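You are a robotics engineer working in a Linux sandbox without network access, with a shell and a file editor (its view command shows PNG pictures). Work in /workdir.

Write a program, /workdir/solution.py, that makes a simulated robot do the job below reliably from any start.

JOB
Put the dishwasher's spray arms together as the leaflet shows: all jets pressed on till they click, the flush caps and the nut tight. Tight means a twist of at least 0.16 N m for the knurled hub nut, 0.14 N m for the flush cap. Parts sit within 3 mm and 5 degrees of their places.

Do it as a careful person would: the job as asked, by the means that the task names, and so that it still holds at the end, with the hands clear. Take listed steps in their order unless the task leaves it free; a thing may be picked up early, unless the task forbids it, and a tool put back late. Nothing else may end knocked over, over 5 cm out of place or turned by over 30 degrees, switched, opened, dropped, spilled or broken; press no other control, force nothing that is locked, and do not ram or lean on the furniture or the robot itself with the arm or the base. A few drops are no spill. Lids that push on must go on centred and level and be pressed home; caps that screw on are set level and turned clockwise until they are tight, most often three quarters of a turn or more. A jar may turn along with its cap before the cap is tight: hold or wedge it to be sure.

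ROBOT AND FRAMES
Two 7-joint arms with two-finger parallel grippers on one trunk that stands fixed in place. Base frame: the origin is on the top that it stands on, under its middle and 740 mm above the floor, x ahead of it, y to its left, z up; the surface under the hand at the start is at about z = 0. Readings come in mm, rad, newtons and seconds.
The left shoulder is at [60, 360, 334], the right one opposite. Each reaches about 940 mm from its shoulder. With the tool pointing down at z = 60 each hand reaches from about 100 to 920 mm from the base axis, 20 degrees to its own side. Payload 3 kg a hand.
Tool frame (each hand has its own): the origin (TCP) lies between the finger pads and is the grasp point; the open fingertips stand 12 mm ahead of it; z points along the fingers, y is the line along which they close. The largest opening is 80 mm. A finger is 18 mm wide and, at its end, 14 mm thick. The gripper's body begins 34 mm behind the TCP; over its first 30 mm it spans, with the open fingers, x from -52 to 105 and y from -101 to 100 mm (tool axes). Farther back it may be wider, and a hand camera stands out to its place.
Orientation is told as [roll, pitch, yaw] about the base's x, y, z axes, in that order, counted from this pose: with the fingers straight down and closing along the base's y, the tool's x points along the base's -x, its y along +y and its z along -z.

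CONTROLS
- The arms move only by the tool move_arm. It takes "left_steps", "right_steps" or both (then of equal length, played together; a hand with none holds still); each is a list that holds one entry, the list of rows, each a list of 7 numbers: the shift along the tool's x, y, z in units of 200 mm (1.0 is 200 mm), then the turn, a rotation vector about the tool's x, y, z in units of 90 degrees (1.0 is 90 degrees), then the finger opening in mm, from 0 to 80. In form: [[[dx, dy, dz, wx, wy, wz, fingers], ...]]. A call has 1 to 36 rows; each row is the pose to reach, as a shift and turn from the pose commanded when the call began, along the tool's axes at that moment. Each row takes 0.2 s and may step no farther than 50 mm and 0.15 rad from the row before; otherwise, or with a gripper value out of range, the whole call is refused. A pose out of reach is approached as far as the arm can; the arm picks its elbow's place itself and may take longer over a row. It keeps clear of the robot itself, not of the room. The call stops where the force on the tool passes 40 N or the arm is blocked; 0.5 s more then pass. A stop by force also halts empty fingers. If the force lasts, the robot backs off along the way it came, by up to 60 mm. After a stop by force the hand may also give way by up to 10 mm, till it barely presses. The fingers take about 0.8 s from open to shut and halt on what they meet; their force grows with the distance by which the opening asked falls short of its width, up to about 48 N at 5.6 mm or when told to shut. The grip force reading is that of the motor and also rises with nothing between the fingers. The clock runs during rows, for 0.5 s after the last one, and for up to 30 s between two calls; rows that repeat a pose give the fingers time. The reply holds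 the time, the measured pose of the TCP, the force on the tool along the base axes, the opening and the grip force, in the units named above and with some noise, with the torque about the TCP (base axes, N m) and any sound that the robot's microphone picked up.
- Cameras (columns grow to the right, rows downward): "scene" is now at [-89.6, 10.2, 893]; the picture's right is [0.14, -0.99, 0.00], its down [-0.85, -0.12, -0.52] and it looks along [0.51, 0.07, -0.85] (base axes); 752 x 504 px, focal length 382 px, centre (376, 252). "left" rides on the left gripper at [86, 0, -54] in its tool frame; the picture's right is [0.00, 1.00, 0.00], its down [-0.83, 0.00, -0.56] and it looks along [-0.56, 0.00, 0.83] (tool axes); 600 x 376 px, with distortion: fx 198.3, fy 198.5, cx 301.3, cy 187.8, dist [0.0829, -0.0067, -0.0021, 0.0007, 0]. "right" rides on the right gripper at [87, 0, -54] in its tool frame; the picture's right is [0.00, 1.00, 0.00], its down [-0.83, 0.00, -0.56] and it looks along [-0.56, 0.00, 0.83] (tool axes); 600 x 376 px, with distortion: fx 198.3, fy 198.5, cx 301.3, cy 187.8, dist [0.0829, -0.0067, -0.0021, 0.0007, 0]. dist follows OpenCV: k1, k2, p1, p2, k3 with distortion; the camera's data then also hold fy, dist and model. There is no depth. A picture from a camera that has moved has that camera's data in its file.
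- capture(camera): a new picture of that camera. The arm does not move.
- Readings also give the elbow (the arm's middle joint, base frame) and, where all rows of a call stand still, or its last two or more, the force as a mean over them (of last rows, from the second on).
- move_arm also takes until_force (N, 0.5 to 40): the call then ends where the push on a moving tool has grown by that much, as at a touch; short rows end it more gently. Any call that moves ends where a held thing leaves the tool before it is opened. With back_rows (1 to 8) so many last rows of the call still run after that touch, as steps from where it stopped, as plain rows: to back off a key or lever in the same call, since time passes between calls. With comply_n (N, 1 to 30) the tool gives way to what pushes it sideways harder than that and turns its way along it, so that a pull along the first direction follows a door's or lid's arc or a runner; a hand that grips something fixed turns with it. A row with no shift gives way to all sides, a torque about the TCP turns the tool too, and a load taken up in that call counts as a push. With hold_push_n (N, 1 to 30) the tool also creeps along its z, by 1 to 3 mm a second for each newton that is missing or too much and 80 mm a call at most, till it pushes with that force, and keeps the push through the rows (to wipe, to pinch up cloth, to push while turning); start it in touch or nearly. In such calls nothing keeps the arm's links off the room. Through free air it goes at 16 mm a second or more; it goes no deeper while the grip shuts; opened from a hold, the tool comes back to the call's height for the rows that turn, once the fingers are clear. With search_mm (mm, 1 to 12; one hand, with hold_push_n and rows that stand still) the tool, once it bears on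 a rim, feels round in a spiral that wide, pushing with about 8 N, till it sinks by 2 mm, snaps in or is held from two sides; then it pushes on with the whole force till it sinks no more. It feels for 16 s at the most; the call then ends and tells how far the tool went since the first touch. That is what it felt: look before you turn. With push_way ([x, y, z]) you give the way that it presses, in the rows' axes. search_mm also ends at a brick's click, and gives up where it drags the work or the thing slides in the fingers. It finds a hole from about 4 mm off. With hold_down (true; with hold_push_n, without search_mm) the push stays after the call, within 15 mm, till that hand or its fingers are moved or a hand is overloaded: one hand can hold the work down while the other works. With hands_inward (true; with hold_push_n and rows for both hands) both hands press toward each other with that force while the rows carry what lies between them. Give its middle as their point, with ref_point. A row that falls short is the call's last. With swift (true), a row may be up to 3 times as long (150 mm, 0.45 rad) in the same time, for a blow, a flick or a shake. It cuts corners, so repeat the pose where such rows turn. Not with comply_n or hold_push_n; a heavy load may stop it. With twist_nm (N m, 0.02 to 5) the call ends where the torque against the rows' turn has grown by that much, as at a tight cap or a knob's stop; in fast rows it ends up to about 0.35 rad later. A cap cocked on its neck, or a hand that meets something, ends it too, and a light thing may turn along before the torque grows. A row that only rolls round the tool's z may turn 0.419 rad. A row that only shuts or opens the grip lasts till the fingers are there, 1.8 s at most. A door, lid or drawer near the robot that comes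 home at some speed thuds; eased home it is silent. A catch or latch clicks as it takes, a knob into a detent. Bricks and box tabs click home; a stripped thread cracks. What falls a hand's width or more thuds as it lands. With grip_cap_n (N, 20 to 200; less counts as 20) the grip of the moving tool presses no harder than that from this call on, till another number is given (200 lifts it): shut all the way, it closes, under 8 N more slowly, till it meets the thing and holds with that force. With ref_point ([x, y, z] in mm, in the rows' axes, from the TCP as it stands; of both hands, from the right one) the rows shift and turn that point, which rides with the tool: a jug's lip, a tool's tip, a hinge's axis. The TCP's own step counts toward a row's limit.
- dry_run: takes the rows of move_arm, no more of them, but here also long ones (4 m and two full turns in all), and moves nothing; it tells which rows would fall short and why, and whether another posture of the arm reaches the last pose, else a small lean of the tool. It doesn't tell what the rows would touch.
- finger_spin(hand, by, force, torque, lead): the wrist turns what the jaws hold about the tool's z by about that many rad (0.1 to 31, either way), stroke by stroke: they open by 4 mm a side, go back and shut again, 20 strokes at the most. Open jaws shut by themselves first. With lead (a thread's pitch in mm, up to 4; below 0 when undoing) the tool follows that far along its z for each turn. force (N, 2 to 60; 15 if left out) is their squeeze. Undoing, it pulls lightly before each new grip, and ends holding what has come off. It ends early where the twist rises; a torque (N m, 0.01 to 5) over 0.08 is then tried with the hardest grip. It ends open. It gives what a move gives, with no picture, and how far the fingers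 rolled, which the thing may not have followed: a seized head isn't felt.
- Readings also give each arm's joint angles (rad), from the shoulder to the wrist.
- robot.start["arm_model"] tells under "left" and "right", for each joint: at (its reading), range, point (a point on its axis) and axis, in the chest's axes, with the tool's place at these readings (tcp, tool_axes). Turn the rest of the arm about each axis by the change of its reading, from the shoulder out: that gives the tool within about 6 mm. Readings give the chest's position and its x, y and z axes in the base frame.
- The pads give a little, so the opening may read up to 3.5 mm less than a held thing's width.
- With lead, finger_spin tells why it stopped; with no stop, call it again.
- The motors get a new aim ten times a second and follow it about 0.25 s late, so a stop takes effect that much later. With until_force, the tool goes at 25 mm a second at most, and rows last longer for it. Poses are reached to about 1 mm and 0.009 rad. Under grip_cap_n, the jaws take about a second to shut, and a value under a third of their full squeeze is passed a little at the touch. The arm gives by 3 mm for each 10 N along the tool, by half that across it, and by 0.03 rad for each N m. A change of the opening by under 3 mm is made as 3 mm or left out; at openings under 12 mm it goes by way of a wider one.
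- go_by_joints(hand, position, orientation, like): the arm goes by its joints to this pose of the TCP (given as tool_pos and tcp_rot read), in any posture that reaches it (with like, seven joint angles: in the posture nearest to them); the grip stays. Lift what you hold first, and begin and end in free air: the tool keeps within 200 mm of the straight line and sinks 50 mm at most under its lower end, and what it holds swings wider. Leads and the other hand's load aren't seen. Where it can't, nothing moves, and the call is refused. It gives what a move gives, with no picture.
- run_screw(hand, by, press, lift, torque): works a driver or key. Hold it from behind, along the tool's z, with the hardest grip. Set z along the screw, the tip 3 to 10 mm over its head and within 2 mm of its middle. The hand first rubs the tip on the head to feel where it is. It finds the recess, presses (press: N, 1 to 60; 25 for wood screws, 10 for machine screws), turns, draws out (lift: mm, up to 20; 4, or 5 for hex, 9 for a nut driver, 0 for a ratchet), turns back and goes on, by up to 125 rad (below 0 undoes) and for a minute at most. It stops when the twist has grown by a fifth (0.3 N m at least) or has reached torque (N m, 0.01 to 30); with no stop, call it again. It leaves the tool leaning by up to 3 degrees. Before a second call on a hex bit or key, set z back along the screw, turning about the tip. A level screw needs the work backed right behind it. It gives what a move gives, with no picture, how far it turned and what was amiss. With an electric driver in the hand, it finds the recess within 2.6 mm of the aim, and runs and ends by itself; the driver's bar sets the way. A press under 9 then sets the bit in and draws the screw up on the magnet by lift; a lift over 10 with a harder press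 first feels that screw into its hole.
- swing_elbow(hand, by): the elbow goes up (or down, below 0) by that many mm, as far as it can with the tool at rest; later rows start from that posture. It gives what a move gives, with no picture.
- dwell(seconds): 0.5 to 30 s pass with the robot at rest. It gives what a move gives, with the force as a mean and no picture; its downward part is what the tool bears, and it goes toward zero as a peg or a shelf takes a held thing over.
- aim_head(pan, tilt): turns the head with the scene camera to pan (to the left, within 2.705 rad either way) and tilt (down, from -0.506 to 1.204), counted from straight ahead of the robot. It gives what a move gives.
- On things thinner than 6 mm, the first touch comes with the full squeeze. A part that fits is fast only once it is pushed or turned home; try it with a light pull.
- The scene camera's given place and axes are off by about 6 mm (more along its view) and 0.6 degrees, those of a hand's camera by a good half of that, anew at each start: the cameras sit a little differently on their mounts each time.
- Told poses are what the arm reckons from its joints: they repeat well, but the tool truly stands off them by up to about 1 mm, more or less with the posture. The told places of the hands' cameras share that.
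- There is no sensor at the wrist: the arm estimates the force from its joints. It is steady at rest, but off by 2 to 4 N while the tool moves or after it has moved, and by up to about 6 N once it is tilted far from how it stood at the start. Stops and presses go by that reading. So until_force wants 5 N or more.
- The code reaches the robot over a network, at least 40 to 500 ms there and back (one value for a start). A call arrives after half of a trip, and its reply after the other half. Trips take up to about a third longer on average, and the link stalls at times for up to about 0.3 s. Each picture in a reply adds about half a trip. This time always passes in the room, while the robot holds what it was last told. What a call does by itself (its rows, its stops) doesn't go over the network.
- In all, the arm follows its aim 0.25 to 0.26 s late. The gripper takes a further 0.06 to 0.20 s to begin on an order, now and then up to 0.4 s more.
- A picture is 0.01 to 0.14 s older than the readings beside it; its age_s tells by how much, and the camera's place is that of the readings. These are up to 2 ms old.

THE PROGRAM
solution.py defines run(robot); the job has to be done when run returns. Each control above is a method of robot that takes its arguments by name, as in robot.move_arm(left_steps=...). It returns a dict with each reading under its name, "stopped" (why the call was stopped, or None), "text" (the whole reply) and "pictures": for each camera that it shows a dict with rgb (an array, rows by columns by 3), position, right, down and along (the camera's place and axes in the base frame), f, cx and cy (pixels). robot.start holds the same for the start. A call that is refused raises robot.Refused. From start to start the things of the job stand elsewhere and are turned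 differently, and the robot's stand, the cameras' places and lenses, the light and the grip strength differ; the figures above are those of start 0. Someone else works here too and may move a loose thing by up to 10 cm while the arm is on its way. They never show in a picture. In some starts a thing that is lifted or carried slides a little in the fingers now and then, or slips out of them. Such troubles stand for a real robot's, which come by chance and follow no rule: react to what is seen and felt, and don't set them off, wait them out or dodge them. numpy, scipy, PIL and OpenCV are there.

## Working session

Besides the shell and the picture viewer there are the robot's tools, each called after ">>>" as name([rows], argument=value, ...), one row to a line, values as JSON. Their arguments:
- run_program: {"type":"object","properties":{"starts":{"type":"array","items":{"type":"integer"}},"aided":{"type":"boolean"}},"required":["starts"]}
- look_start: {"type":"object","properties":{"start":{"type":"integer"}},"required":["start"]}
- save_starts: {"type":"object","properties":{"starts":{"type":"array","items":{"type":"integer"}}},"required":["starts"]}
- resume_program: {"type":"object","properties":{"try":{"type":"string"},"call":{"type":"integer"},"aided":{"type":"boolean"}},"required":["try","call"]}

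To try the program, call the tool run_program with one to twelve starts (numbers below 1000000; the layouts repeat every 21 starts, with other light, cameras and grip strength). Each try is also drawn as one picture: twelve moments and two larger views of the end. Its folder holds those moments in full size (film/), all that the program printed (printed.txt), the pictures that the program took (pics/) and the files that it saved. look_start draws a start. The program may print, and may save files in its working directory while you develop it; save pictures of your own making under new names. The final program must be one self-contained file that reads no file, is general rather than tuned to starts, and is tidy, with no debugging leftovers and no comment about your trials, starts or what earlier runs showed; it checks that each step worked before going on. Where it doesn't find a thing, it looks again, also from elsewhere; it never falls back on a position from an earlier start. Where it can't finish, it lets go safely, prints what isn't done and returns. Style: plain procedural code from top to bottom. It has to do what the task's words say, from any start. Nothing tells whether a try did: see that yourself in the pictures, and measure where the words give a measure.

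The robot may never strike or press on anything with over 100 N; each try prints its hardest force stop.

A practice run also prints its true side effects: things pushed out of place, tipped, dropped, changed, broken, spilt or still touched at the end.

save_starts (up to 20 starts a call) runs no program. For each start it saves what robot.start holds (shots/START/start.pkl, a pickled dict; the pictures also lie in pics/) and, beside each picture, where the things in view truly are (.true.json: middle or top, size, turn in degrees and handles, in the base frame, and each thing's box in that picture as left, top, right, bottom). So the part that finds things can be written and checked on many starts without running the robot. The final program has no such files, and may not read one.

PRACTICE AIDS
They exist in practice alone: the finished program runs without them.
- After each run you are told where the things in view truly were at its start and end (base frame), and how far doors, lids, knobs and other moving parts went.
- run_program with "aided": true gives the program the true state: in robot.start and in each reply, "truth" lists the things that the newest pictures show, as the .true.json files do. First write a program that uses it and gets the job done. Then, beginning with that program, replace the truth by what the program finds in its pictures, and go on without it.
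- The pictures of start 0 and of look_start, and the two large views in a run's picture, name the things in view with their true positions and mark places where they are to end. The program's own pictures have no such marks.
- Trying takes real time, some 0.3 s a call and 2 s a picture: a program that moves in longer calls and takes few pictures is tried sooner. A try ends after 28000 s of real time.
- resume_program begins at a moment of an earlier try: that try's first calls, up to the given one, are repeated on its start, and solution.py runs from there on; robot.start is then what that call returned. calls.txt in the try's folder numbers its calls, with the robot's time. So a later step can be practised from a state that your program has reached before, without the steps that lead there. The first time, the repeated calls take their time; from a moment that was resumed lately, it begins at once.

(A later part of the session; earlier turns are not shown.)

```bash
cd /workdir && ls && cat build.sh && wc -l src/*.py && cat src/10_base.py
```

```text
build.sh
cal0_left6.npy
cal0_left9.npy
cal0_right6.npy
cal0_right9.npy
core.py
geo1.py
geo2.py
geo3.py
ld.py
leaf.py
leafpos.py
lib0.py
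mont.py
motion0.py
pics
pr.sh
runs
shots
solution.py
src
start0
t1.py
t2.py
t3.py
t4.py
t5.py
t6.py
t7.py
t8.py
v
#!/bin/bash
cd /workdir; cat src/10_base.py src/15_parts.py src/20_motion.py src/30_handling.py src/40_steps.py > core.py
if [ "$1" = final ]; then cp core.py solution.py; else cat core.py src/90_debug.py $1 > solution.py; fi
python3 -m pyflakes solution.py 2>/dev/null; python3 -c "import ast;ast.parse(open('/workdir/solution.py').read())"; wc -l solution.py
  288 src/10_base.py
   96 src/15_parts.py
  108 src/20_motion.py
  234 src/30_handling.py
  192 src/40_steps.py
   61 src/90_debug.py
   50 src/dbg.py
   12 src/log.py
 1041 total
"""Assembles the dishwasher's spray arms in the order of the leaflet.

Lengths are in mm, angles in rad, places in the robot's base frame.
"""
import itertools

import cv2
import numpy as np
from scipy.ndimage import gaussian_filter1d, map_coordinates
from scipy.optimize import least_squares
from scipy.spatial.transform import Rotation

HANDS = ("left", "right")
SIDE = {"left": 1, "right": -1}
OTHER = {"left": "right", "right": "left"}
UP = np.array([0.0, 0.0, 1.0])
TOOL_DOWN = np.diag([-1.0, 1.0, -1.0])
TIP = 12.0

LEVEL = np.zeros(3)
TRAVEL = 110.0
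REACH = 770.0

WASH_NIPPLES, NECKS, RINSE_NIPPLES = (-154, -112, -70, 70, 112, 154), (-208, 208), (-124, -72, 72, 124)
BAR_TOP, NIPPLE_TOP, NECK_TOP, SPINDLE_TOP, STUD_TOP = 20.0, 27.5, 28.5, 50.0, 68.0
RINSE_HEIGHT, NOZZLE, BORE = 23.5, 2.3, 2.8
SUPPORTS, TRAY_RIM = (0.0, 4.0, 12.0), 11.0

# rings: silhouette as (radius, height); tint: mix of log colours in which the part is bright;
# tips: fingertip height over its foot when gripped; width: opening when gripped; side: hand that usually finds it
DARK, BRIGHT = (-1 / 3,) * 3, (1 / 3,) * 3
PARTS = {
    "blue jet": {"rings": ((10.5, 0), (10.5, 11), (4.5, 17)), "tint": (-1, 0, 1), "tips": 4.5, "width": 19.7, "side": "left"},
    "white jet": {"rings": ((9, 0), (9, 11), (4.5, 17)), "tint": BRIGHT, "tips": 4.5, "width": 16.8, "side": "left"},
    "red jet": {"rings": ((9, 0), (9, 11), (4.5, 17)), "tint": (1, -1, 0), "tips": 4.5, "width": 16.8, "side": "left"},
    "flush cap": {"rings": ((15.7, 0), (15.7, 6), (14.7, 13), (13.7, 14)), "hole": 0, "tint": DARK, "tips": 3.0, "width": 30.5,
                  "side": "right"},
    "hub seal": {"rings": ((17.6, 0), (17.6, 4)), "hole": 8.4, "tint": DARK, "tips": 0.0, "width": 32.0, "side": "right"},
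    "rinse arm": {"rings": ((20, 0), (20, 16)), "tips": 8.5, "width": 39.6, "side": "right"},
    "washer": {"rings": ((15, 0), (15, 4)), "hole": 8, "tint": BRIGHT, "tips": 0.0, "width": 29.2, "side": "right"},
    "hub nut": {"rings": ((13, 0), (16.2, 6.5), (16.2, 14)), "hole": 4.2, "tint": (0.5, 0.5, -1), "tips": 4.0, "width": 32.7,
                "side": "right"},
}

state = {}


class Setback(Exception):
    """A step did not go as planned."""


# ---------------------------------------------------------------- geometry

def unit(angle):
    return np.array([np.cos(angle), np.sin(angle), 0.0])


def at_height(point, z):
    return np.array([point[0], point[1], z], float)


def apart(a, b):
    return float(np.hypot(a[0] - b[0], a[1] - b[1]))


def wrap(angle, period=2 * np.pi):
    return (angle + period / 2) % period - period / 2


def attitude(yaw=0.0, pitch=0.0, roll=0.0):
    return Rotation.from_euler("xyz", [roll, pitch, yaw]).as_matrix() @ TOOL_DOWN


def circle(radius, count):
    return radius * np.array([unit(2 * np.pi * k / count) for k in range(count)])


def along_arm(arm, s, z=0.0):
    return at_height(arm, z) + s * unit(arm[2])


# ---------------------------------------------------------------- cameras

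def camera(raw):
    return {"rgb": raw["rgb"].astype(np.float32), "seen": np.ones(raw["rgb"].shape[:2], np.float32),
            "at": np.array(raw["position"], float), "axes": np.array([raw["right"], raw["down"], raw["along"]], float),
            "lens": (raw["f"], raw.get("fy", raw["f"]), raw["cx"], raw["cy"]), "dist": raw.get("dist", np.zeros(5))}


def remounted(pic, mount):
    """The picture with its camera shifted (mm) and turned (mrad) along the camera's own axes."""
    return dict(pic, at=pic["at"] + mount[:3] @ pic["axes"], axes=Rotation.from_rotvec(mount[3:6] / 1000).as_matrix() @ pic["axes"])


def project(pic, points):
    local = (np.asarray(points, float) - pic["at"]) @ pic["axes"].T
    depth = np.maximum(local[..., 2], 1e-3)
    x, y = local[..., 0] / depth, local[..., 1] / depth
    r2 = np.minimum(x * x + y * y, 6.0)
    k1, k2, p1, p2, k3 = pic["dist"]
    gain = 1 + r2 * (k1 + r2 * (k2 + r2 * k3))
    u = x * gain + 2 * p1 * x * y + p2 * (r2 + 2 * x * x)
    v = y * gain + p1 * (r2 + 2 * y * y) + 2 * p2 * x * y
    fx, fy, cx, cy = pic["lens"]
    return np.stack([fx * u + cx, fy * v + cy], -1)


def to_height(pic, points, z):
    """Slides points along their lines of sight to the height z."""
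    sight = np.asarray(points, float) - pic["at"]
    return pic["at"] + sight * ((z - pic["at"][2]) / sight[..., 2:])


def hide_gripper(pic, pos, rot, width):
    """Marks the fingers and the gripper's body as not seen."""
    seen = pic["seen"]
    for side in (-1, 1):
        for sections in (((13, 10, -2, 15), (-9, 10, -2, 15)), ((-7, 10, 6, 16), (-36, 12, 14, 32))):
            corners = [[x, side * (width / 2 + y), z] for z, half, *ys in sections for x in (-half, half) for y in ys]
            hull = cv2.convexHull(project(pic, pos + np.array(corners) @ rot.T).round().astype(np.int32))
            cv2.fillConvexPoly(seen, hull, 0)
    seen[int(project(pic, pos + rot @ [0, 0, -28])[1]):] = 0


def sample(pic, image, points):
    """The image's values at points in space; NaN where they are not seen."""
    uv = project(pic, points)
    where = [uv[..., 1], uv[..., 0]]
    values = map_coordinates(image, where, order=1, mode="nearest")
    return np.where(map_coordinates(pic["seen"], where, order=1) > 0.99, values, np.nan)


def top_view(pic, centre, z, half, step):
    """The picture redrawn on the level plane at z: colours, where it is seen, and each pixel's place."""
    x, y = (middle + np.arange(-reach, reach + step / 2, step) for middle, reach in zip(centre, np.broadcast_to(half, 2)))
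    places = np.stack(np.broadcast_arrays(x[:, None], y[None, :], float(z)), -1)
    uv = project(pic, places).astype(np.float32)
    rgb = cv2.remap(pic["rgb"], uv, None, cv2.INTER_LINEAR, borderMode=cv2.BORDER_REPLICATE)
    return rgb, cv2.remap(pic["seen"], uv, None, cv2.INTER_LINEAR) > 0.99, places


def mean_over(image, zone):
    """The mean over that zone around every pixel."""
    return cv2.filter2D(image, -1, (zone / zone.sum()).astype(np.float32), borderType=cv2.BORDER_REPLICATE)


def ring_mean(image, step, inner, outer, sector=None):
    """The mean over a ring, or over one eighth of it, around every pixel."""
    ticks = np.arange(-int(outer / step + 1), int(outer / step + 1) + 1) * step
    x, y = np.meshgrid(ticks, ticks, indexing="ij")
    kernel = (np.hypot(x, y) >= inner) & (np.hypot(x, y) <= outer)
    if sector is not None:
        kernel &= np.abs(wrap(np.arctan2(y, x) - sector * np.pi / 4)) <= np.pi / 7
    return mean_over(image, kernel)


def peaks(score, places, least, spacing, most=40):
    """The places and values of the score's local maxima, best first."""
    size = 2 * int(spacing) + 1
    rows, cols = np.nonzero((score >= cv2.dilate(score, np.ones((size, size), np.uint8))) & (score > least))
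    order = np.argsort(-score[rows, cols])[:most]
    return [(places[rows[k], cols[k]].copy(), float(score[rows[k], cols[k]])) for k in order]


def centre_bore(pic, image, guess, radius):
    """The middle of a dark round bore near the guess, or None if there is no such bore."""
    rays = circle(1, 32)
    steps = np.arange(max(0.0, radius - 3), radius + 2.3, 0.05)
    centre = np.array(guess, float)
    for _ in range(3):
        profile = sample(pic, image, centre + rays[:, None] * steps[:, None])
        if np.isnan(profile).any():
            return None
        dark, bright = np.median(profile[:, 0]), np.percentile(profile.max(1), 15)
        lit = profile > (dark + bright) / 2
        found = lit.any(1)
        if bright < 1.15 * dark + 4 or found.sum() < 26:
            return None
        terms, edge = np.c_[rays[found, :2], np.ones(found.sum())], steps[lit.argmax(1)][found]
        fit = np.linalg.lstsq(terms, edge, rcond=None)[0]
        centre[:2] += fit[:2]
    round_enough = np.std(terms @ fit - edge) < 0.2 + 0.05 * radius
    return centre if round_enough and abs(fit[2] - radius) < 0.9 + 0.05 * radius else None


def find_bores(pic, centre, z, half, radius):
    """All dark round bores of that radius on the plane at z, within half of the centre."""
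    step = max(0.6, radius / 5)
    rgb, seen, places = top_view(pic, centre, z, np.add(half, radius + 3), step)
    light = np.log(rgb.max(2) + 8)
    rim = np.min([ring_mean(light, step, radius + 0.3, radius + 2.2, k) for k in range(8)], axis=0)
    score = (rim - ring_mean(light, step, 0, 0.65 * radius)) * seen
    image = pic["rgb"].max(2)
    bores = [centre_bore(pic, image, place, radius) for place, _ in peaks(score, places, 0.1, 2 * radius / step)]
    return [bore for bore in bores if bore is not None]


def outline(pic, foot, rings, image, reach):
    """Fits the silhouette of an upright round part, given as (radius, height) rings over its foot.

    The part is bright in the image. Returns the fitted foot, the share of the outline that was
    found, and by how much its radius is greater than given.
    """
    rays = circle(1, 72)
    foot, share, swell = np.array(foot, float), 0.0, 0.0
    for width in (reach, max(1.5, reach / 2), 1.3):
        top = foot[2] + max(h for _, h in rings)
        rims = np.array([to_height(pic, foot + h * UP + (r + swell) * rays, top) for r, h in rings])
        rim = rims[np.argmax(np.sum(rims * rays, -1), 0), np.arange(len(rays))]
        steps = np.arange(-width - 1, width + 1.01, 0.1)
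        profile = sample(pic, image, rim[:, None] + rays[:, None] * steps[:, None])
        slope = -gaussian_filter1d(np.nan_to_num(profile), 4, axis=1, order=1, mode="nearest")[:, 10:-10] * 10
        best = slope.argmax(1)
        good = ~np.isnan(profile).any(1) & (slope.max(1) > 0.04) & (best > 0) & (best < slope.shape[1] - 1)
        if good.sum() < 10:
            return foot, 0.0, swell
        terms, edge = np.c_[rays[good, :2], np.ones(good.sum())], steps[10:-10][best[good]]
        fit = least_squares(lambda p: np.r_[terms @ p - edge, 0.6 * p[2]], np.zeros(3), loss="soft_l1", f_scale=0.15)
        foot[:2] += fit.x[:2]
        share, swell = np.sum(np.abs(fit.fun[:-1]) < 0.7) / len(rays), swell + fit.x[2]
    return foot, share, swell


def match_row(pic, marks, guess, reach, stretch=0.015):
    """Finds a bar by its bores. marks are (distance along the bar, height, radius).

    Returns its pose (x, y, heading) and the pairs of mark and seen place, or None.
    """
    length = max(abs(s) for s, _, _ in marks)
    half = np.minimum(reach + length * (abs(unit(guess[2])[:2]) + 0.1), 270)
    found = {kind: find_bores(pic, guess, kind[0], half, kind[1]) for kind in {mark[1:] for mark in marks}}
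    pairs = [(k, bore) for k, mark in enumerate(marks) for bore in found[mark[1:]]
             if apart(bore, along_arm(guess, mark[0])) < reach + 0.5 * abs(mark[0]) * min(1, reach / 100)]
    index = np.array([k for k, _ in pairs], int)
    s = np.array([marks[k][0] for k in index], float)
    seen = np.array([complex(bore[0], bore[1]) for _, bore in pairs])
    best, best_rank = None, None
    for i, j in itertools.combinations(range(len(pairs)), 2):
        if s[i] == s[j]:
            continue
        axis = (seen[j] - seen[i]) / (s[j] - s[i])
        middle = seen[i] - s[i] * axis
        shift = abs(middle - complex(guess[0], guess[1]))
        if abs(abs(axis) - 1) > stretch + 0.8 / abs(s[j] - s[i]) or abs(wrap(np.angle(axis) - guess[2])) > np.pi / 2 or shift > reach:
            continue
        fits = np.abs(middle + s * axis - seen) < 1.2 + 25 * stretch
        rank = (len(set(index[fits])), -shift)
        if best is None or rank > best_rank:
            best, best_rank = fits, rank
    if best is None or best_rank[0] < 3:
        return None
    axis = np.sum((s[best] - s[best].mean()) * seen[best])
    axis /= abs(axis)
    middle = np.mean(seen[best] - s[best] * axis)
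    pose = np.array([middle.real, middle.imag, guess[2] + wrap(np.angle(axis) - guess[2])])
    return pose, [(marks[k], bore) for (k, bore), fit in zip(pairs, best) if fit]


def spot_wash_arm(pic):
    """The rough pose of the wash arm, a dark tapered bar with a darker hub, in a picture of the whole table."""
    rgb, seen, places = top_view(pic, (450, 0), 15, (300, 500), 4)
    light = np.log(rgb.mean(2) + 8)
    light[~seen] = np.percentile(light[seen], 70)
    x, y = np.meshgrid(*[np.arange(-240, 241, 4)] * 2, indexing="ij")
    best, pose = -1.0, None
    for heading in np.radians(np.arange(30, 151, 3)):
        s, t = abs(x * np.cos(heading) + y * np.sin(heading)), abs(y * np.cos(heading) - x * np.sin(heading))
        zone = (s < 238) & (t < 62) & ((s > 25) | (t < 42))
        shade = np.where(np.hypot(s, t) < 42, -1.6, -1.0 * ((s < 228) & (t < 33 - s / 17)))
        shade = (shade - shade[zone].mean()) * zone
        spread = np.maximum(mean_over(light ** 2, zone) - mean_over(light, zone) ** 2, 0) + 0.01
        score = cv2.filter2D(light, -1, shade / zone.sum()) / np.sqrt(spread * np.mean(shade[zone] ** 2))
        if score.max() > best:
            best, pose = score.max(), np.r_[places[np.unravel_index(score.argmax(), score.shape)][:2], heading]
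    return pose


def solve_mount(views, arm):
    """The camera's offset on its mount that best explains several views of the wash arm's bores."""
    def misfit(p):
        errors = [p[:3] / 60, p[3:6] / 100, p[9:] / 15]
        for pic, pairs in views:
            model = [along_arm(p[6:9], s, z + p[9]) for (s, z, _), _ in pairs]
            errors.append((project(remounted(pic, p), model) - project(pic, [bore for _, bore in pairs])).ravel())
        return np.concatenate(errors)

    fit = least_squares(misfit, np.r_[np.zeros(6), arm, 0.0], loss="soft_l1", f_scale=0.3, x_scale=[1] * 8 + [0.01, 1])
    return fit.x[:6], fit.x[6:9], fit.x[9], np.percentile(np.abs(fit.fun[7:]), 85)
```

```bash
cd /workdir && cat src/15_parts.py src/20_motion.py
```

```text
# ---------------------------------------------------------------- finding parts

def tinted(rgb, kind):
    """An image in which parts of that kind stand out bright."""
    return np.log(rgb + 8) @ np.array(PARTS[kind]["tint"], np.float32)


def size_of(kind):
    """A part's radius and height."""
    return np.max(PARTS[kind]["rings"], axis=0)


def colours(pic, points):
    """The smoothed colours at those of the points that are seen."""
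    smooth = cv2.blur(pic["rgb"], (3, 3))
    found = np.array([sample(pic, smooth[..., k], points) for k in range(3)]).T
    return found[~np.isnan(found[:, 0])]


def greyish(colour):
    return np.ptp(np.log(np.median(colour, 0) + 8)) < 0.35


def jet_kind(pic, nozzle):
    """Which jet has its nozzle there, by the colour of the cone around it; None if it is no jet."""
    cone = colours(pic, nozzle - 2 * UP + circle(6.3, 16))
    if len(cone) < 8:
        return None
    for kind in ("blue jet", "red jet"):
        if np.median(tinted(cone, kind)) > 0.45:
            return kind
    even = np.percentile(cone.mean(1), 10) > 0.55 * cone.mean(1).max()
    return "white jet" if even and greyish(cone) and np.median(cone) > 0.6 * np.median(pic["rgb"][:200]) else None


def fit_ring(pic, kind, foot, reach=4.0):
    return outline(pic, foot, PARTS[kind]["rings"], tinted(pic["rgb"], kind), reach)


def is_ring(pic, kind, foot, share, swell):
    """Whether a fitted outline has that kind's size and colour. A cap must also be told from the seal."""
    radius, height = size_of(kind)
    top = foot + height * UP
    zones = [colours(pic, top + points) for points in (circle(11, 24), circle(radius + 4, 24), circle(5, 24))]
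    if share < 0.5 or not -2.5 < swell < 1.5 or min(map(len, zones)) < 10:
        return False
    face, around, middle = (tinted(zone, kind) for zone in zones)
    contrast = np.median(face) - np.median(around)
    if kind == "flush cap":
        pierced = np.median(face) - np.percentile(middle, 8) > 0.15 * contrast
        if pierced or fit_ring(pic, "hub seal", top - 4 * UP)[1] > share:
            return False
    return contrast > 0.15 and greyish(zones[0]) != (kind == "hub nut")


def sight(pic, kind, centre, half):
    """The upright parts of a kind within half of the centre, taken to stand at its height, as (x, y, z, heading)."""
    radius, height = size_of(kind)
    if kind == "rinse arm":
        marks = [(s, centre[2] + RINSE_HEIGHT, BORE) for s in RINSE_NIPPLES] + [(0, centre[2] + height, 8.0)]
        found = match_row(pic, marks, np.r_[centre[:2], 0.0], np.max(half), 0.04)
        return [np.insert(found[0], 2, centre[2])] if found else []
    if "jet" in kind:
        nozzles = find_bores(pic, centre, centre[2] + height, half, NOZZLE)
        return [np.r_[nozzle - height * UP, 0.0] for nozzle in nozzles if jet_kind(pic, nozzle) == kind]
    rgb, seen, places = top_view(pic, centre, centre[2] + height, np.add(half, radius + 8), 1.5)
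    image = tinted(rgb, kind)
    face = [ring_mean(image, 1.5, PARTS[kind]["hole"] + 1.5, radius - 3, k) for k in range(8)]
    around = [ring_mean(image, 1.5, radius + 2, radius + 6, k) for k in range(8)]
    score = (np.min(face, 0) - np.median(around, 0)) * seen
    fits = [max((fit_ring(pic, kind, top - height * UP + nudge) for nudge in np.r_[[LEVEL], circle(5, 4)]), key=lambda fit: fit[1])
            for top, _ in peaks(score, places, 0.08, radius / 1.5, 6)]
    return [np.r_[fit[0], 0.0] for fit in fits if is_ring(pic, kind, *fit)]


def triangulate(kind, sightings):
    """The foot of a part seen as (picture, spot) from several places, and by how much the lines of sight miss it."""
    height = size_of(kind)[1]
    terms, sides = [], []
    for pic, spot in sightings:
        ray = spot[:3] + height * UP - pic["at"]
        slope, weight = ray[:2] / ray[2], 150 / np.linalg.norm(ray)
        terms.append(weight * np.c_[np.eye(2), -slope])
        sides.append(weight * (spot[:2] - slope * spot[2]))
    terms, sides = np.concatenate(terms), np.concatenate(sides)
    foot = np.linalg.lstsq(terms, sides, rcond=None)[0]
    return foot, np.abs(terms @ foot - sides).max()


def clutter(pic, centre, half):
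    """The sharpest change of brightness on a level patch: small on a bare top, large at any edge."""
    rgb, seen, _ = top_view(pic, centre, centre[2], np.add(half, 3), 1.0)
    light = cv2.GaussianBlur(np.log(rgb.mean(2) + 8), (0, 0), 1.2)
    return np.where(seen, np.hypot(*np.gradient(light)), 1.0)[3:-3, 3:-3].max()


# ---------------------------------------------------------------- moving

def tool(hand):
    """The hand's measured place and its angles (yaw, pitch, roll)."""
    reply = state["reply"]
    return np.array(reply[hand + "_tool_pos"]) - state[hand]["rise"] * UP, np.array(reply[hand + "_tcp_rot"][::-1])


def opening(hand):
    return state["reply"][hand + "_gripper_width"]


def send(robot, rows, **options):
    """Plays, for each hand named, rows of (shift, turn) in its tool's axes at the opening last asked for."""
    steps = {hand + "_steps": [[np.r_[np.divide(shift, 200), np.divide(turn, np.pi / 2), state[hand]["width"]].tolist()
                                for shift, turn in rows[hand]]] for hand in rows}
    state["reply"] = robot.move_arm(**steps, **options)
    for hand in rows:
        load = state[hand]["load"]
        if load and opening(hand) < 0.6 * PARTS[load["kind"]]["width"]:
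            state[hand]["load"], state["last seen"][load["kind"]] = None, tool(hand)[0]
            raise Setback(f"the {load['kind']} slipped out of the fingers")
    return state["reply"]


def fingers(robot, hand, width, **options):
    state[hand]["width"] = width
    send(robot, {hand: [(LEVEL, LEVEL)]}, **options)


def sink(robot, depths):
    """Moves each hand named straight down by its depth, in one row."""
    return send(robot, {hand: [(attitude(*tool(hand)[1]).T @ (-depth * UP), LEVEL)] for hand, depth in depths.items()})


def twist(robot, hand, angle, lead=0.0, **options):
    """Turns the tool clockwise about its own axis while it follows a thread of that lead."""
    count = int(abs(angle) / 0.41) + 1
    turns = [angle * k / count * UP for k in range(1, count + 1)]
    return send(robot, {hand: [(turn * lead / (2 * np.pi), turn) for turn in turns]}, **options)


def glide(robot, hand, place, angles, stride, **options):
    """Moves in a straight line toward a pose, in rows no longer than the stride."""
    start, turned = tool(hand)
    count = int(max(np.linalg.norm(place - start) / stride, np.abs(angles - turned).sum() / 0.14)) + 1
    poses = [(start + (place - start) * k / count, turned + (angles - turned) * k / count) for k in range(1, count + 1)]
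    for first in range(0, count, 34):
        here, axes = tool(hand)[0], attitude(*tool(hand)[1])
        rows = [(axes.T @ (p - here), Rotation.from_matrix(axes.T @ attitude(*a)).as_rotvec()) for p, a in poses[first:first + 34]]
        if send(robot, {hand: rows}, **options)["stopped"]:
            break


def go(robot, hand, place, angles=LEVEL):
    glide(robot, hand, place, angles, 42.0)
    if state["reply"]["stopped"] or np.linalg.norm(tool(hand)[0] - place) > 6:
        raise Setback(f"the {hand} hand did not get to {np.round(place)}: {state['reply']['stopped'] or 'out of reach'}")


def lift(robot, hand):
    place, angles = tool(hand)
    if place[2] < TRAVEL - 20:
        go(robot, hand, at_height(place, TRAVEL), angles)


def travel(robot, hand, place, angles=LEVEL):
    """Goes to a pose by way of the travel height."""
    lift(robot, hand)
    if np.linalg.norm(tool(hand)[0] - place) > 3 or np.abs(tool(hand)[1] - angles).max() > 0.03:
        go(robot, hand, at_height(place, max(place[2], TRAVEL - 15)), angles)


def park(robot, hand):
    travel(robot, hand, np.array([330, state["arm"][1] + 380 * SIDE[hand], 220]))


def settle(robot, hand, place, angles):
    """Corrects what the joints' friction has left over of a move to this pose."""
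    for _ in range(4):
        if apart(tool(hand)[0], place) < 0.35 and abs(tool(hand)[0][2] - place[2]) < 1.0:
            break
        go(robot, hand, place, angles)


def lower(robot, hand, place, angles, slack=1.5, stride=4.5):
    """Lowers the tool gently toward a pose and tells how far above it the tool came to rest.

    A touch more than slack above the pose is tried again more slowly, since the force reading can mislead.
    """
    while True:
        before = tool(hand)[0][2]
        glide(robot, hand, place, angles, stride, until_force=7)
        short = tool(hand)[0][2] - place[2]
        if short < slack or before - tool(hand)[0][2] < 1.0:
            return short
        stride = 2.0


def look(robot, hand):
    """A new picture of the hand's camera."""
    pic = remounted(camera(robot.capture(camera=hand)["pictures"][hand]), state[hand]["mount"])
    pic["at"] -= state[hand]["rise"] * UP
    place, angles = tool(hand)
    hide_gripper(pic, place, attitude(*angles), opening(hand))
    return pic
```

```bash
cd /workdir && cat src/30_handling.py
```

```text
# ---------------------------------------------------------------- the wash arm

def wash_marks():
    """The dark bores that the wash arm shows by now, as (distance along it, height, radius)."""
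    nipples = [(s, BAR_TOP + 17, NOZZLE) if ("blue jet", s) in state["on"] else (s, NIPPLE_TOP, BORE) for s in WASH_NIPPLES]
    return nipples + [(s, NECK_TOP, 7.9) for s in NECKS if ("flush cap", s) not in state["on"]]


def survey_table(robot):
    """Takes the wash arm's rough pose from the head camera, with the hands out of its view."""
    for hand in HANDS:
        if not state[hand]["holds arm"]:
            park(robot, hand)
    state["arm"] = spot_wash_arm(camera(robot.capture(camera="scene")["pictures"]["scene"]))


def locate_arm(robot, hand, s, stretch=0.015):
    """Looks at the wash arm from over the place s along it. Returns the picture and the bores seen, by their place."""
    misses = 0
    for _ in range(7):
        over = along_arm(state["arm"], s * (misses != 1), TRAVEL + 50 * (misses == 1))
        travel(robot, hand, over)
        pic = look(robot, hand)
        found = match_row(pic, wash_marks(), state["arm"], 115, stretch)
        if found:
            state["arm"] = found[0]
            if misses != 1 and apart(along_arm(state["arm"], s), over) < 8:
                return pic, {mark[0]: bore for mark, bore in found[1]}
        misses = 0 if found else misses + 1
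        if misses == 2:
            survey_table(robot)
    raise Setback("the wash arm is not to be seen")


def calibrate(robot, hand):
    """Finds how the hand's camera sits on its mount, by looking at the wash arm's bores from several sides."""
    park(robot, OTHER[hand])
    state[hand].update(mount=np.zeros(6), rise=0.0, width=32)
    locate_arm(robot, hand, 110 * SIDE[hand], stretch=0.15)
    target, pics = along_arm(state["arm"], 110 * SIDE[hand], 26), []
    for angles in ((0, 0, 0), (-1.3, 0, 0), (0, 0, -0.43), (0, 0.52, 0), (0, 0, 0.43), (1.3, 0, 0), (0, -0.35, 0)):
        go(robot, hand, target - attitude(*angles) @ [-9, 0, 88], np.array(angles, float))
        pics.append(look(robot, hand))
    mount, arm = np.zeros(6), state["arm"]
    for stretch in (0.15, 0.03):
        matches = [(pic, match_row(pic, wash_marks(), arm, 30, stretch)) for pic in (remounted(pic, mount) for pic in pics)]
        views = [(pic, match[1]) for pic, match in matches if match]
        if len(views) < 6:
            raise Setback("too few views show the wash arm")
        change, arm, rise, misfit = solve_mount(views, arm)
        mount += change
    if misfit > 0.6:
        raise Setback("the views of the wash arm do not agree")
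    state[hand].update(mount=mount, rise=rise)
    state["arm"] = arm


def hold_arm(robot, hand):
    """Grips the wash arm by its end, so that it cannot turn."""
    s = 208 * SIDE[hand]
    state[hand]["width"] = 56
    locate_arm(robot, hand, s)
    angles = np.array([state["arm"][2] - np.pi * (s > 0), 0, 0])
    travel(robot, hand, along_arm(state["arm"], s, TRAVEL - 15), angles)
    for z in (50, TIP + 3):
        if lower(robot, hand, along_arm(state["arm"], s, z), angles) > 3:
            raise Setback("something is in the way beside the wash arm")
        settle(robot, hand, along_arm(state["arm"], s, z), angles)
    fingers(robot, hand, 0, grip_cap_n=200)
    state[hand]["holds arm"] = True
    if not 35 < opening(hand) < 43:
        raise Setback("the grip missed the wash arm")


# ---------------------------------------------------------------- fetching and placing

def reaches(hand, place):
    return apart(place, (60, 360 * SIDE[hand])) < REACH


def search(robot, hand, kind):
    """Looks for a loose part, first where its kind was last seen and then all over the table.

    Returns the hand that found it, if possible the given one, and two sightings of it.
    """
    middle, last = state["arm"][1], state["last seen"][kind]
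    grid = [(x, middle + y) for x in (290, 400, 530) for y in (-480, -340, -170, 0, 170, 340, 500)]
    for x, y in [(min(last[0], 530), last[1])] + sorted(grid, key=lambda point: apart(point, last) + 200 * (point[0] < 300)):
        finder = hand if SIDE[hand] * (y - middle) > -200 and reaches(hand, (x, y)) else OTHER[hand]
        park(robot, OTHER[finder])
        state[finder]["width"] = 2 * size_of(kind)[0] + 8
        travel(robot, finder, np.array([x, y, 130.0]))
        first = look(robot, finder)
        spots = [spot for spot in sight(first, kind, np.array([x + 30, y, 4.0]), (140, 130)) if reaches(finder, spot)]
        if not spots:
            continue
        go(robot, finder, np.array([x, y - 60 * SIDE[finder], 130.0]))
        second = look(robot, finder)
        for spot in sorted(spots, key=lambda spot: apart(spot, (x, y))):
            for again in sight(second, kind, spot[:3], 10):
                foot, miss = triangulate(kind, [(first, spot), (second, again)])
                if miss < 1.5 and -4 < foot[2] < (7.5 if "jet" in kind else 15.5):
                    state["last seen"][kind] = foot
                    return finder, [(first, spot), (second, again)]
    raise Setback(f"no loose {kind} is to be seen")


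def look_closer(robot, hand, kind, sightings, foot):
    """Adds a sighting of the part from where the hand is now; returns its foot, on the support nearest in height."""
    pic = look(robot, hand)
    spots = [spot for spot in sight(pic, kind, foot, 8) if apart(spot, foot) < 8]
    if spots:
        sightings.append((pic, spots[0]))
        foot, miss = triangulate(kind, sightings)
    if not spots or miss > 2.0:
        raise Setback(f"the {kind} is no longer where it was seen")
    support = min(SUPPORTS, key=lambda z: abs(z - foot[2]))
    z, height = support if abs(support - foot[2]) < 2.2 else foot[2], size_of(kind)[1]
    steepest, spot = sightings[2]
    return to_height(steepest, spot[:3] + height * UP, z + height) - height * UP


def pick(robot, hand, kind, sightings):
    """Grips the sighted part from above and lifts it."""
    part, (radius, height) = PARTS[kind], size_of(kind)
    foot = triangulate(kind, sightings)[0]
    travel(robot, hand, at_height(foot, 95))
    foot = look_closer(robot, hand, kind, sightings, foot)
    angles, tips = np.array([sightings[2][1][3], 0, 0]), foot[2] + part["tips"]
    if "jet" in kind and max(clutter(sightings[2][0], at_height(foot, 7) + [0, side * (radius + 12), 0], (10, 7)) for side in (-1, 1)) > 0.06:
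        tips = TRAY_RIM + 1.2
    above = at_height(foot, foot[2] + height + TIP + 8)
    if lower(robot, hand, above, angles) > 3:
        raise Setback(f"something is in the way over the {kind}")
    settle(robot, hand, above, angles)
    if kind != "rinse arm":
        foot = look_closer(robot, hand, kind, sightings, foot)
    for tips in (tips, TRAY_RIM + 1.2):
        if lower(robot, hand, at_height(foot, tips + TIP), angles, stride=3.0) > 1.5:
            sink(robot, {hand: -1.0})
        if tool(hand)[0][2] - TIP > foot[2] + max(0.75 * height, 2.5):
            raise Setback(f"the fingers cannot get down beside the {kind}")
        fingers(robot, hand, 0, grip_cap_n=20 if height < 6 else 200)
        if abs(opening(hand) - part["width"]) < (5 if kind == "hub seal" else 2):
            state[hand]["load"] = {"kind": kind, "offset": (foot - tool(hand)[0]) * [1, 0, 1], "home": foot}
            return lift(robot, hand)
        too_wide = opening(hand) > part["width"]
        fingers(robot, hand, 2 * radius + 8)
        if not too_wide:
            break
    raise Setback(f"the grip missed the {kind}")


def let_go(robot, hand):
    """Opens the fingers a little and lifts the hand off."""
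    state[hand].update({"load": None, "holds arm": False})
    if state[hand]["width"] < opening(hand) - 5:
        fingers(robot, hand, min(80, opening(hand) + 8))
    lift(robot, hand)


def set_down(robot, hand, foot):
    """Sets the held part down at that place."""
    load = state[hand]["load"]
    place = foot - load["offset"]
    travel(robot, hand, at_height(place, TRAVEL))
    lower(robot, hand, place + 10 * UP, LEVEL)
    lower(robot, hand, place - 1.5 * UP, LEVEL, slack=5, stride=2.0)
    state["last seen"][load["kind"]] = foot
    let_go(robot, hand)


def free_spot():
    """A place on the table in front of the wash arm that both hands reach."""
    return along_arm(state["arm"], -140) - [110, 0, 0]


def fetch(robot, hand, kind):
    """Gets a part into that hand; one that lies out of its reach is passed on by way of the table."""
    finder, sightings = search(robot, hand, kind)
    pick(robot, finder, kind, sightings)
    if finder != hand:
        set_down(robot, finder, free_spot())
        fetch(robot, hand, kind)


def check_load(pic, hand):
    """Makes sure by the picture that the part still sits in the fingers as it was gripped."""
    load = state[hand]["load"]
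    kind, (place, angles) = load["kind"], tool(hand)
    foot = place + load["offset"]
    if kind == "rinse arm":
        foot = foot - 72 * unit(angles[0])
        seen = find_bores(pic, foot, foot[2] + RINSE_HEIGHT, 8, BORE)
    elif "jet" in kind:
        seen = find_bores(pic, foot, foot[2] + size_of(kind)[1], 8, NOZZLE)
    else:
        seen = [fit_ring(pic, kind, foot)[0]]
    return seen[0][:2] - foot[:2] if seen else None


def slip_on(robot, hand, seat, entry, play, yaw=0.0):
    """Lowers the held part over the pin whose top is at the height entry, till its foot is within play of the seat."""
    offset, angles = state[hand]["load"]["offset"], np.array([yaw, 0, 0])
    above = at_height(seat, entry + 2.5) - offset
    if lower(robot, hand, above, angles) < 2.5:
        settle(robot, hand, above, angles)
    if lower(robot, hand, seat - offset, angles, slack=play, stride=2.0) > play:
        send(robot, {hand: [(LEVEL, LEVEL)] * 2}, hold_push_n=8, search_mm=3)
        if lower(robot, hand, at_height(tool(hand)[0], seat[2] - offset[2]), angles, slack=play, stride=2.0) > play:
            raise Setback(f"the {state[hand]['load']['kind']} does not go on")


def feel_top(robot, hand, top, width):
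    """Touches a part from above with the fingertips that far apart; tells how much higher than top it is."""
    state[hand]["width"] = width
    travel(robot, hand, at_height(top, TRAVEL))
    lower(robot, hand, top + (TIP + 6) * UP, LEVEL)
    return lower(robot, hand, top + (TIP - 4) * UP, LEVEL, slack=5, stride=1.5) - 4


def press(robot, hand, shares):
    """Presses down harder and harder till it snaps; each hand named travels its share. Tells whether it snapped."""
    depth, snapped = 0.0, False
    while not snapped and depth < 18 and state["reply"][hand + "_wrist_force"][2] < 34:
        step = 1.5 if depth else 4.0
        reply = sink(robot, {name: step * share for name, share in shares.items()})
        depth, snapped = depth + step, "snap" in str(reply.get("heard"))
        if reply["stopped"]:
            return snapped
    sink(robot, {name: -depth * share for name, share in shares.items()})
    return snapped
```

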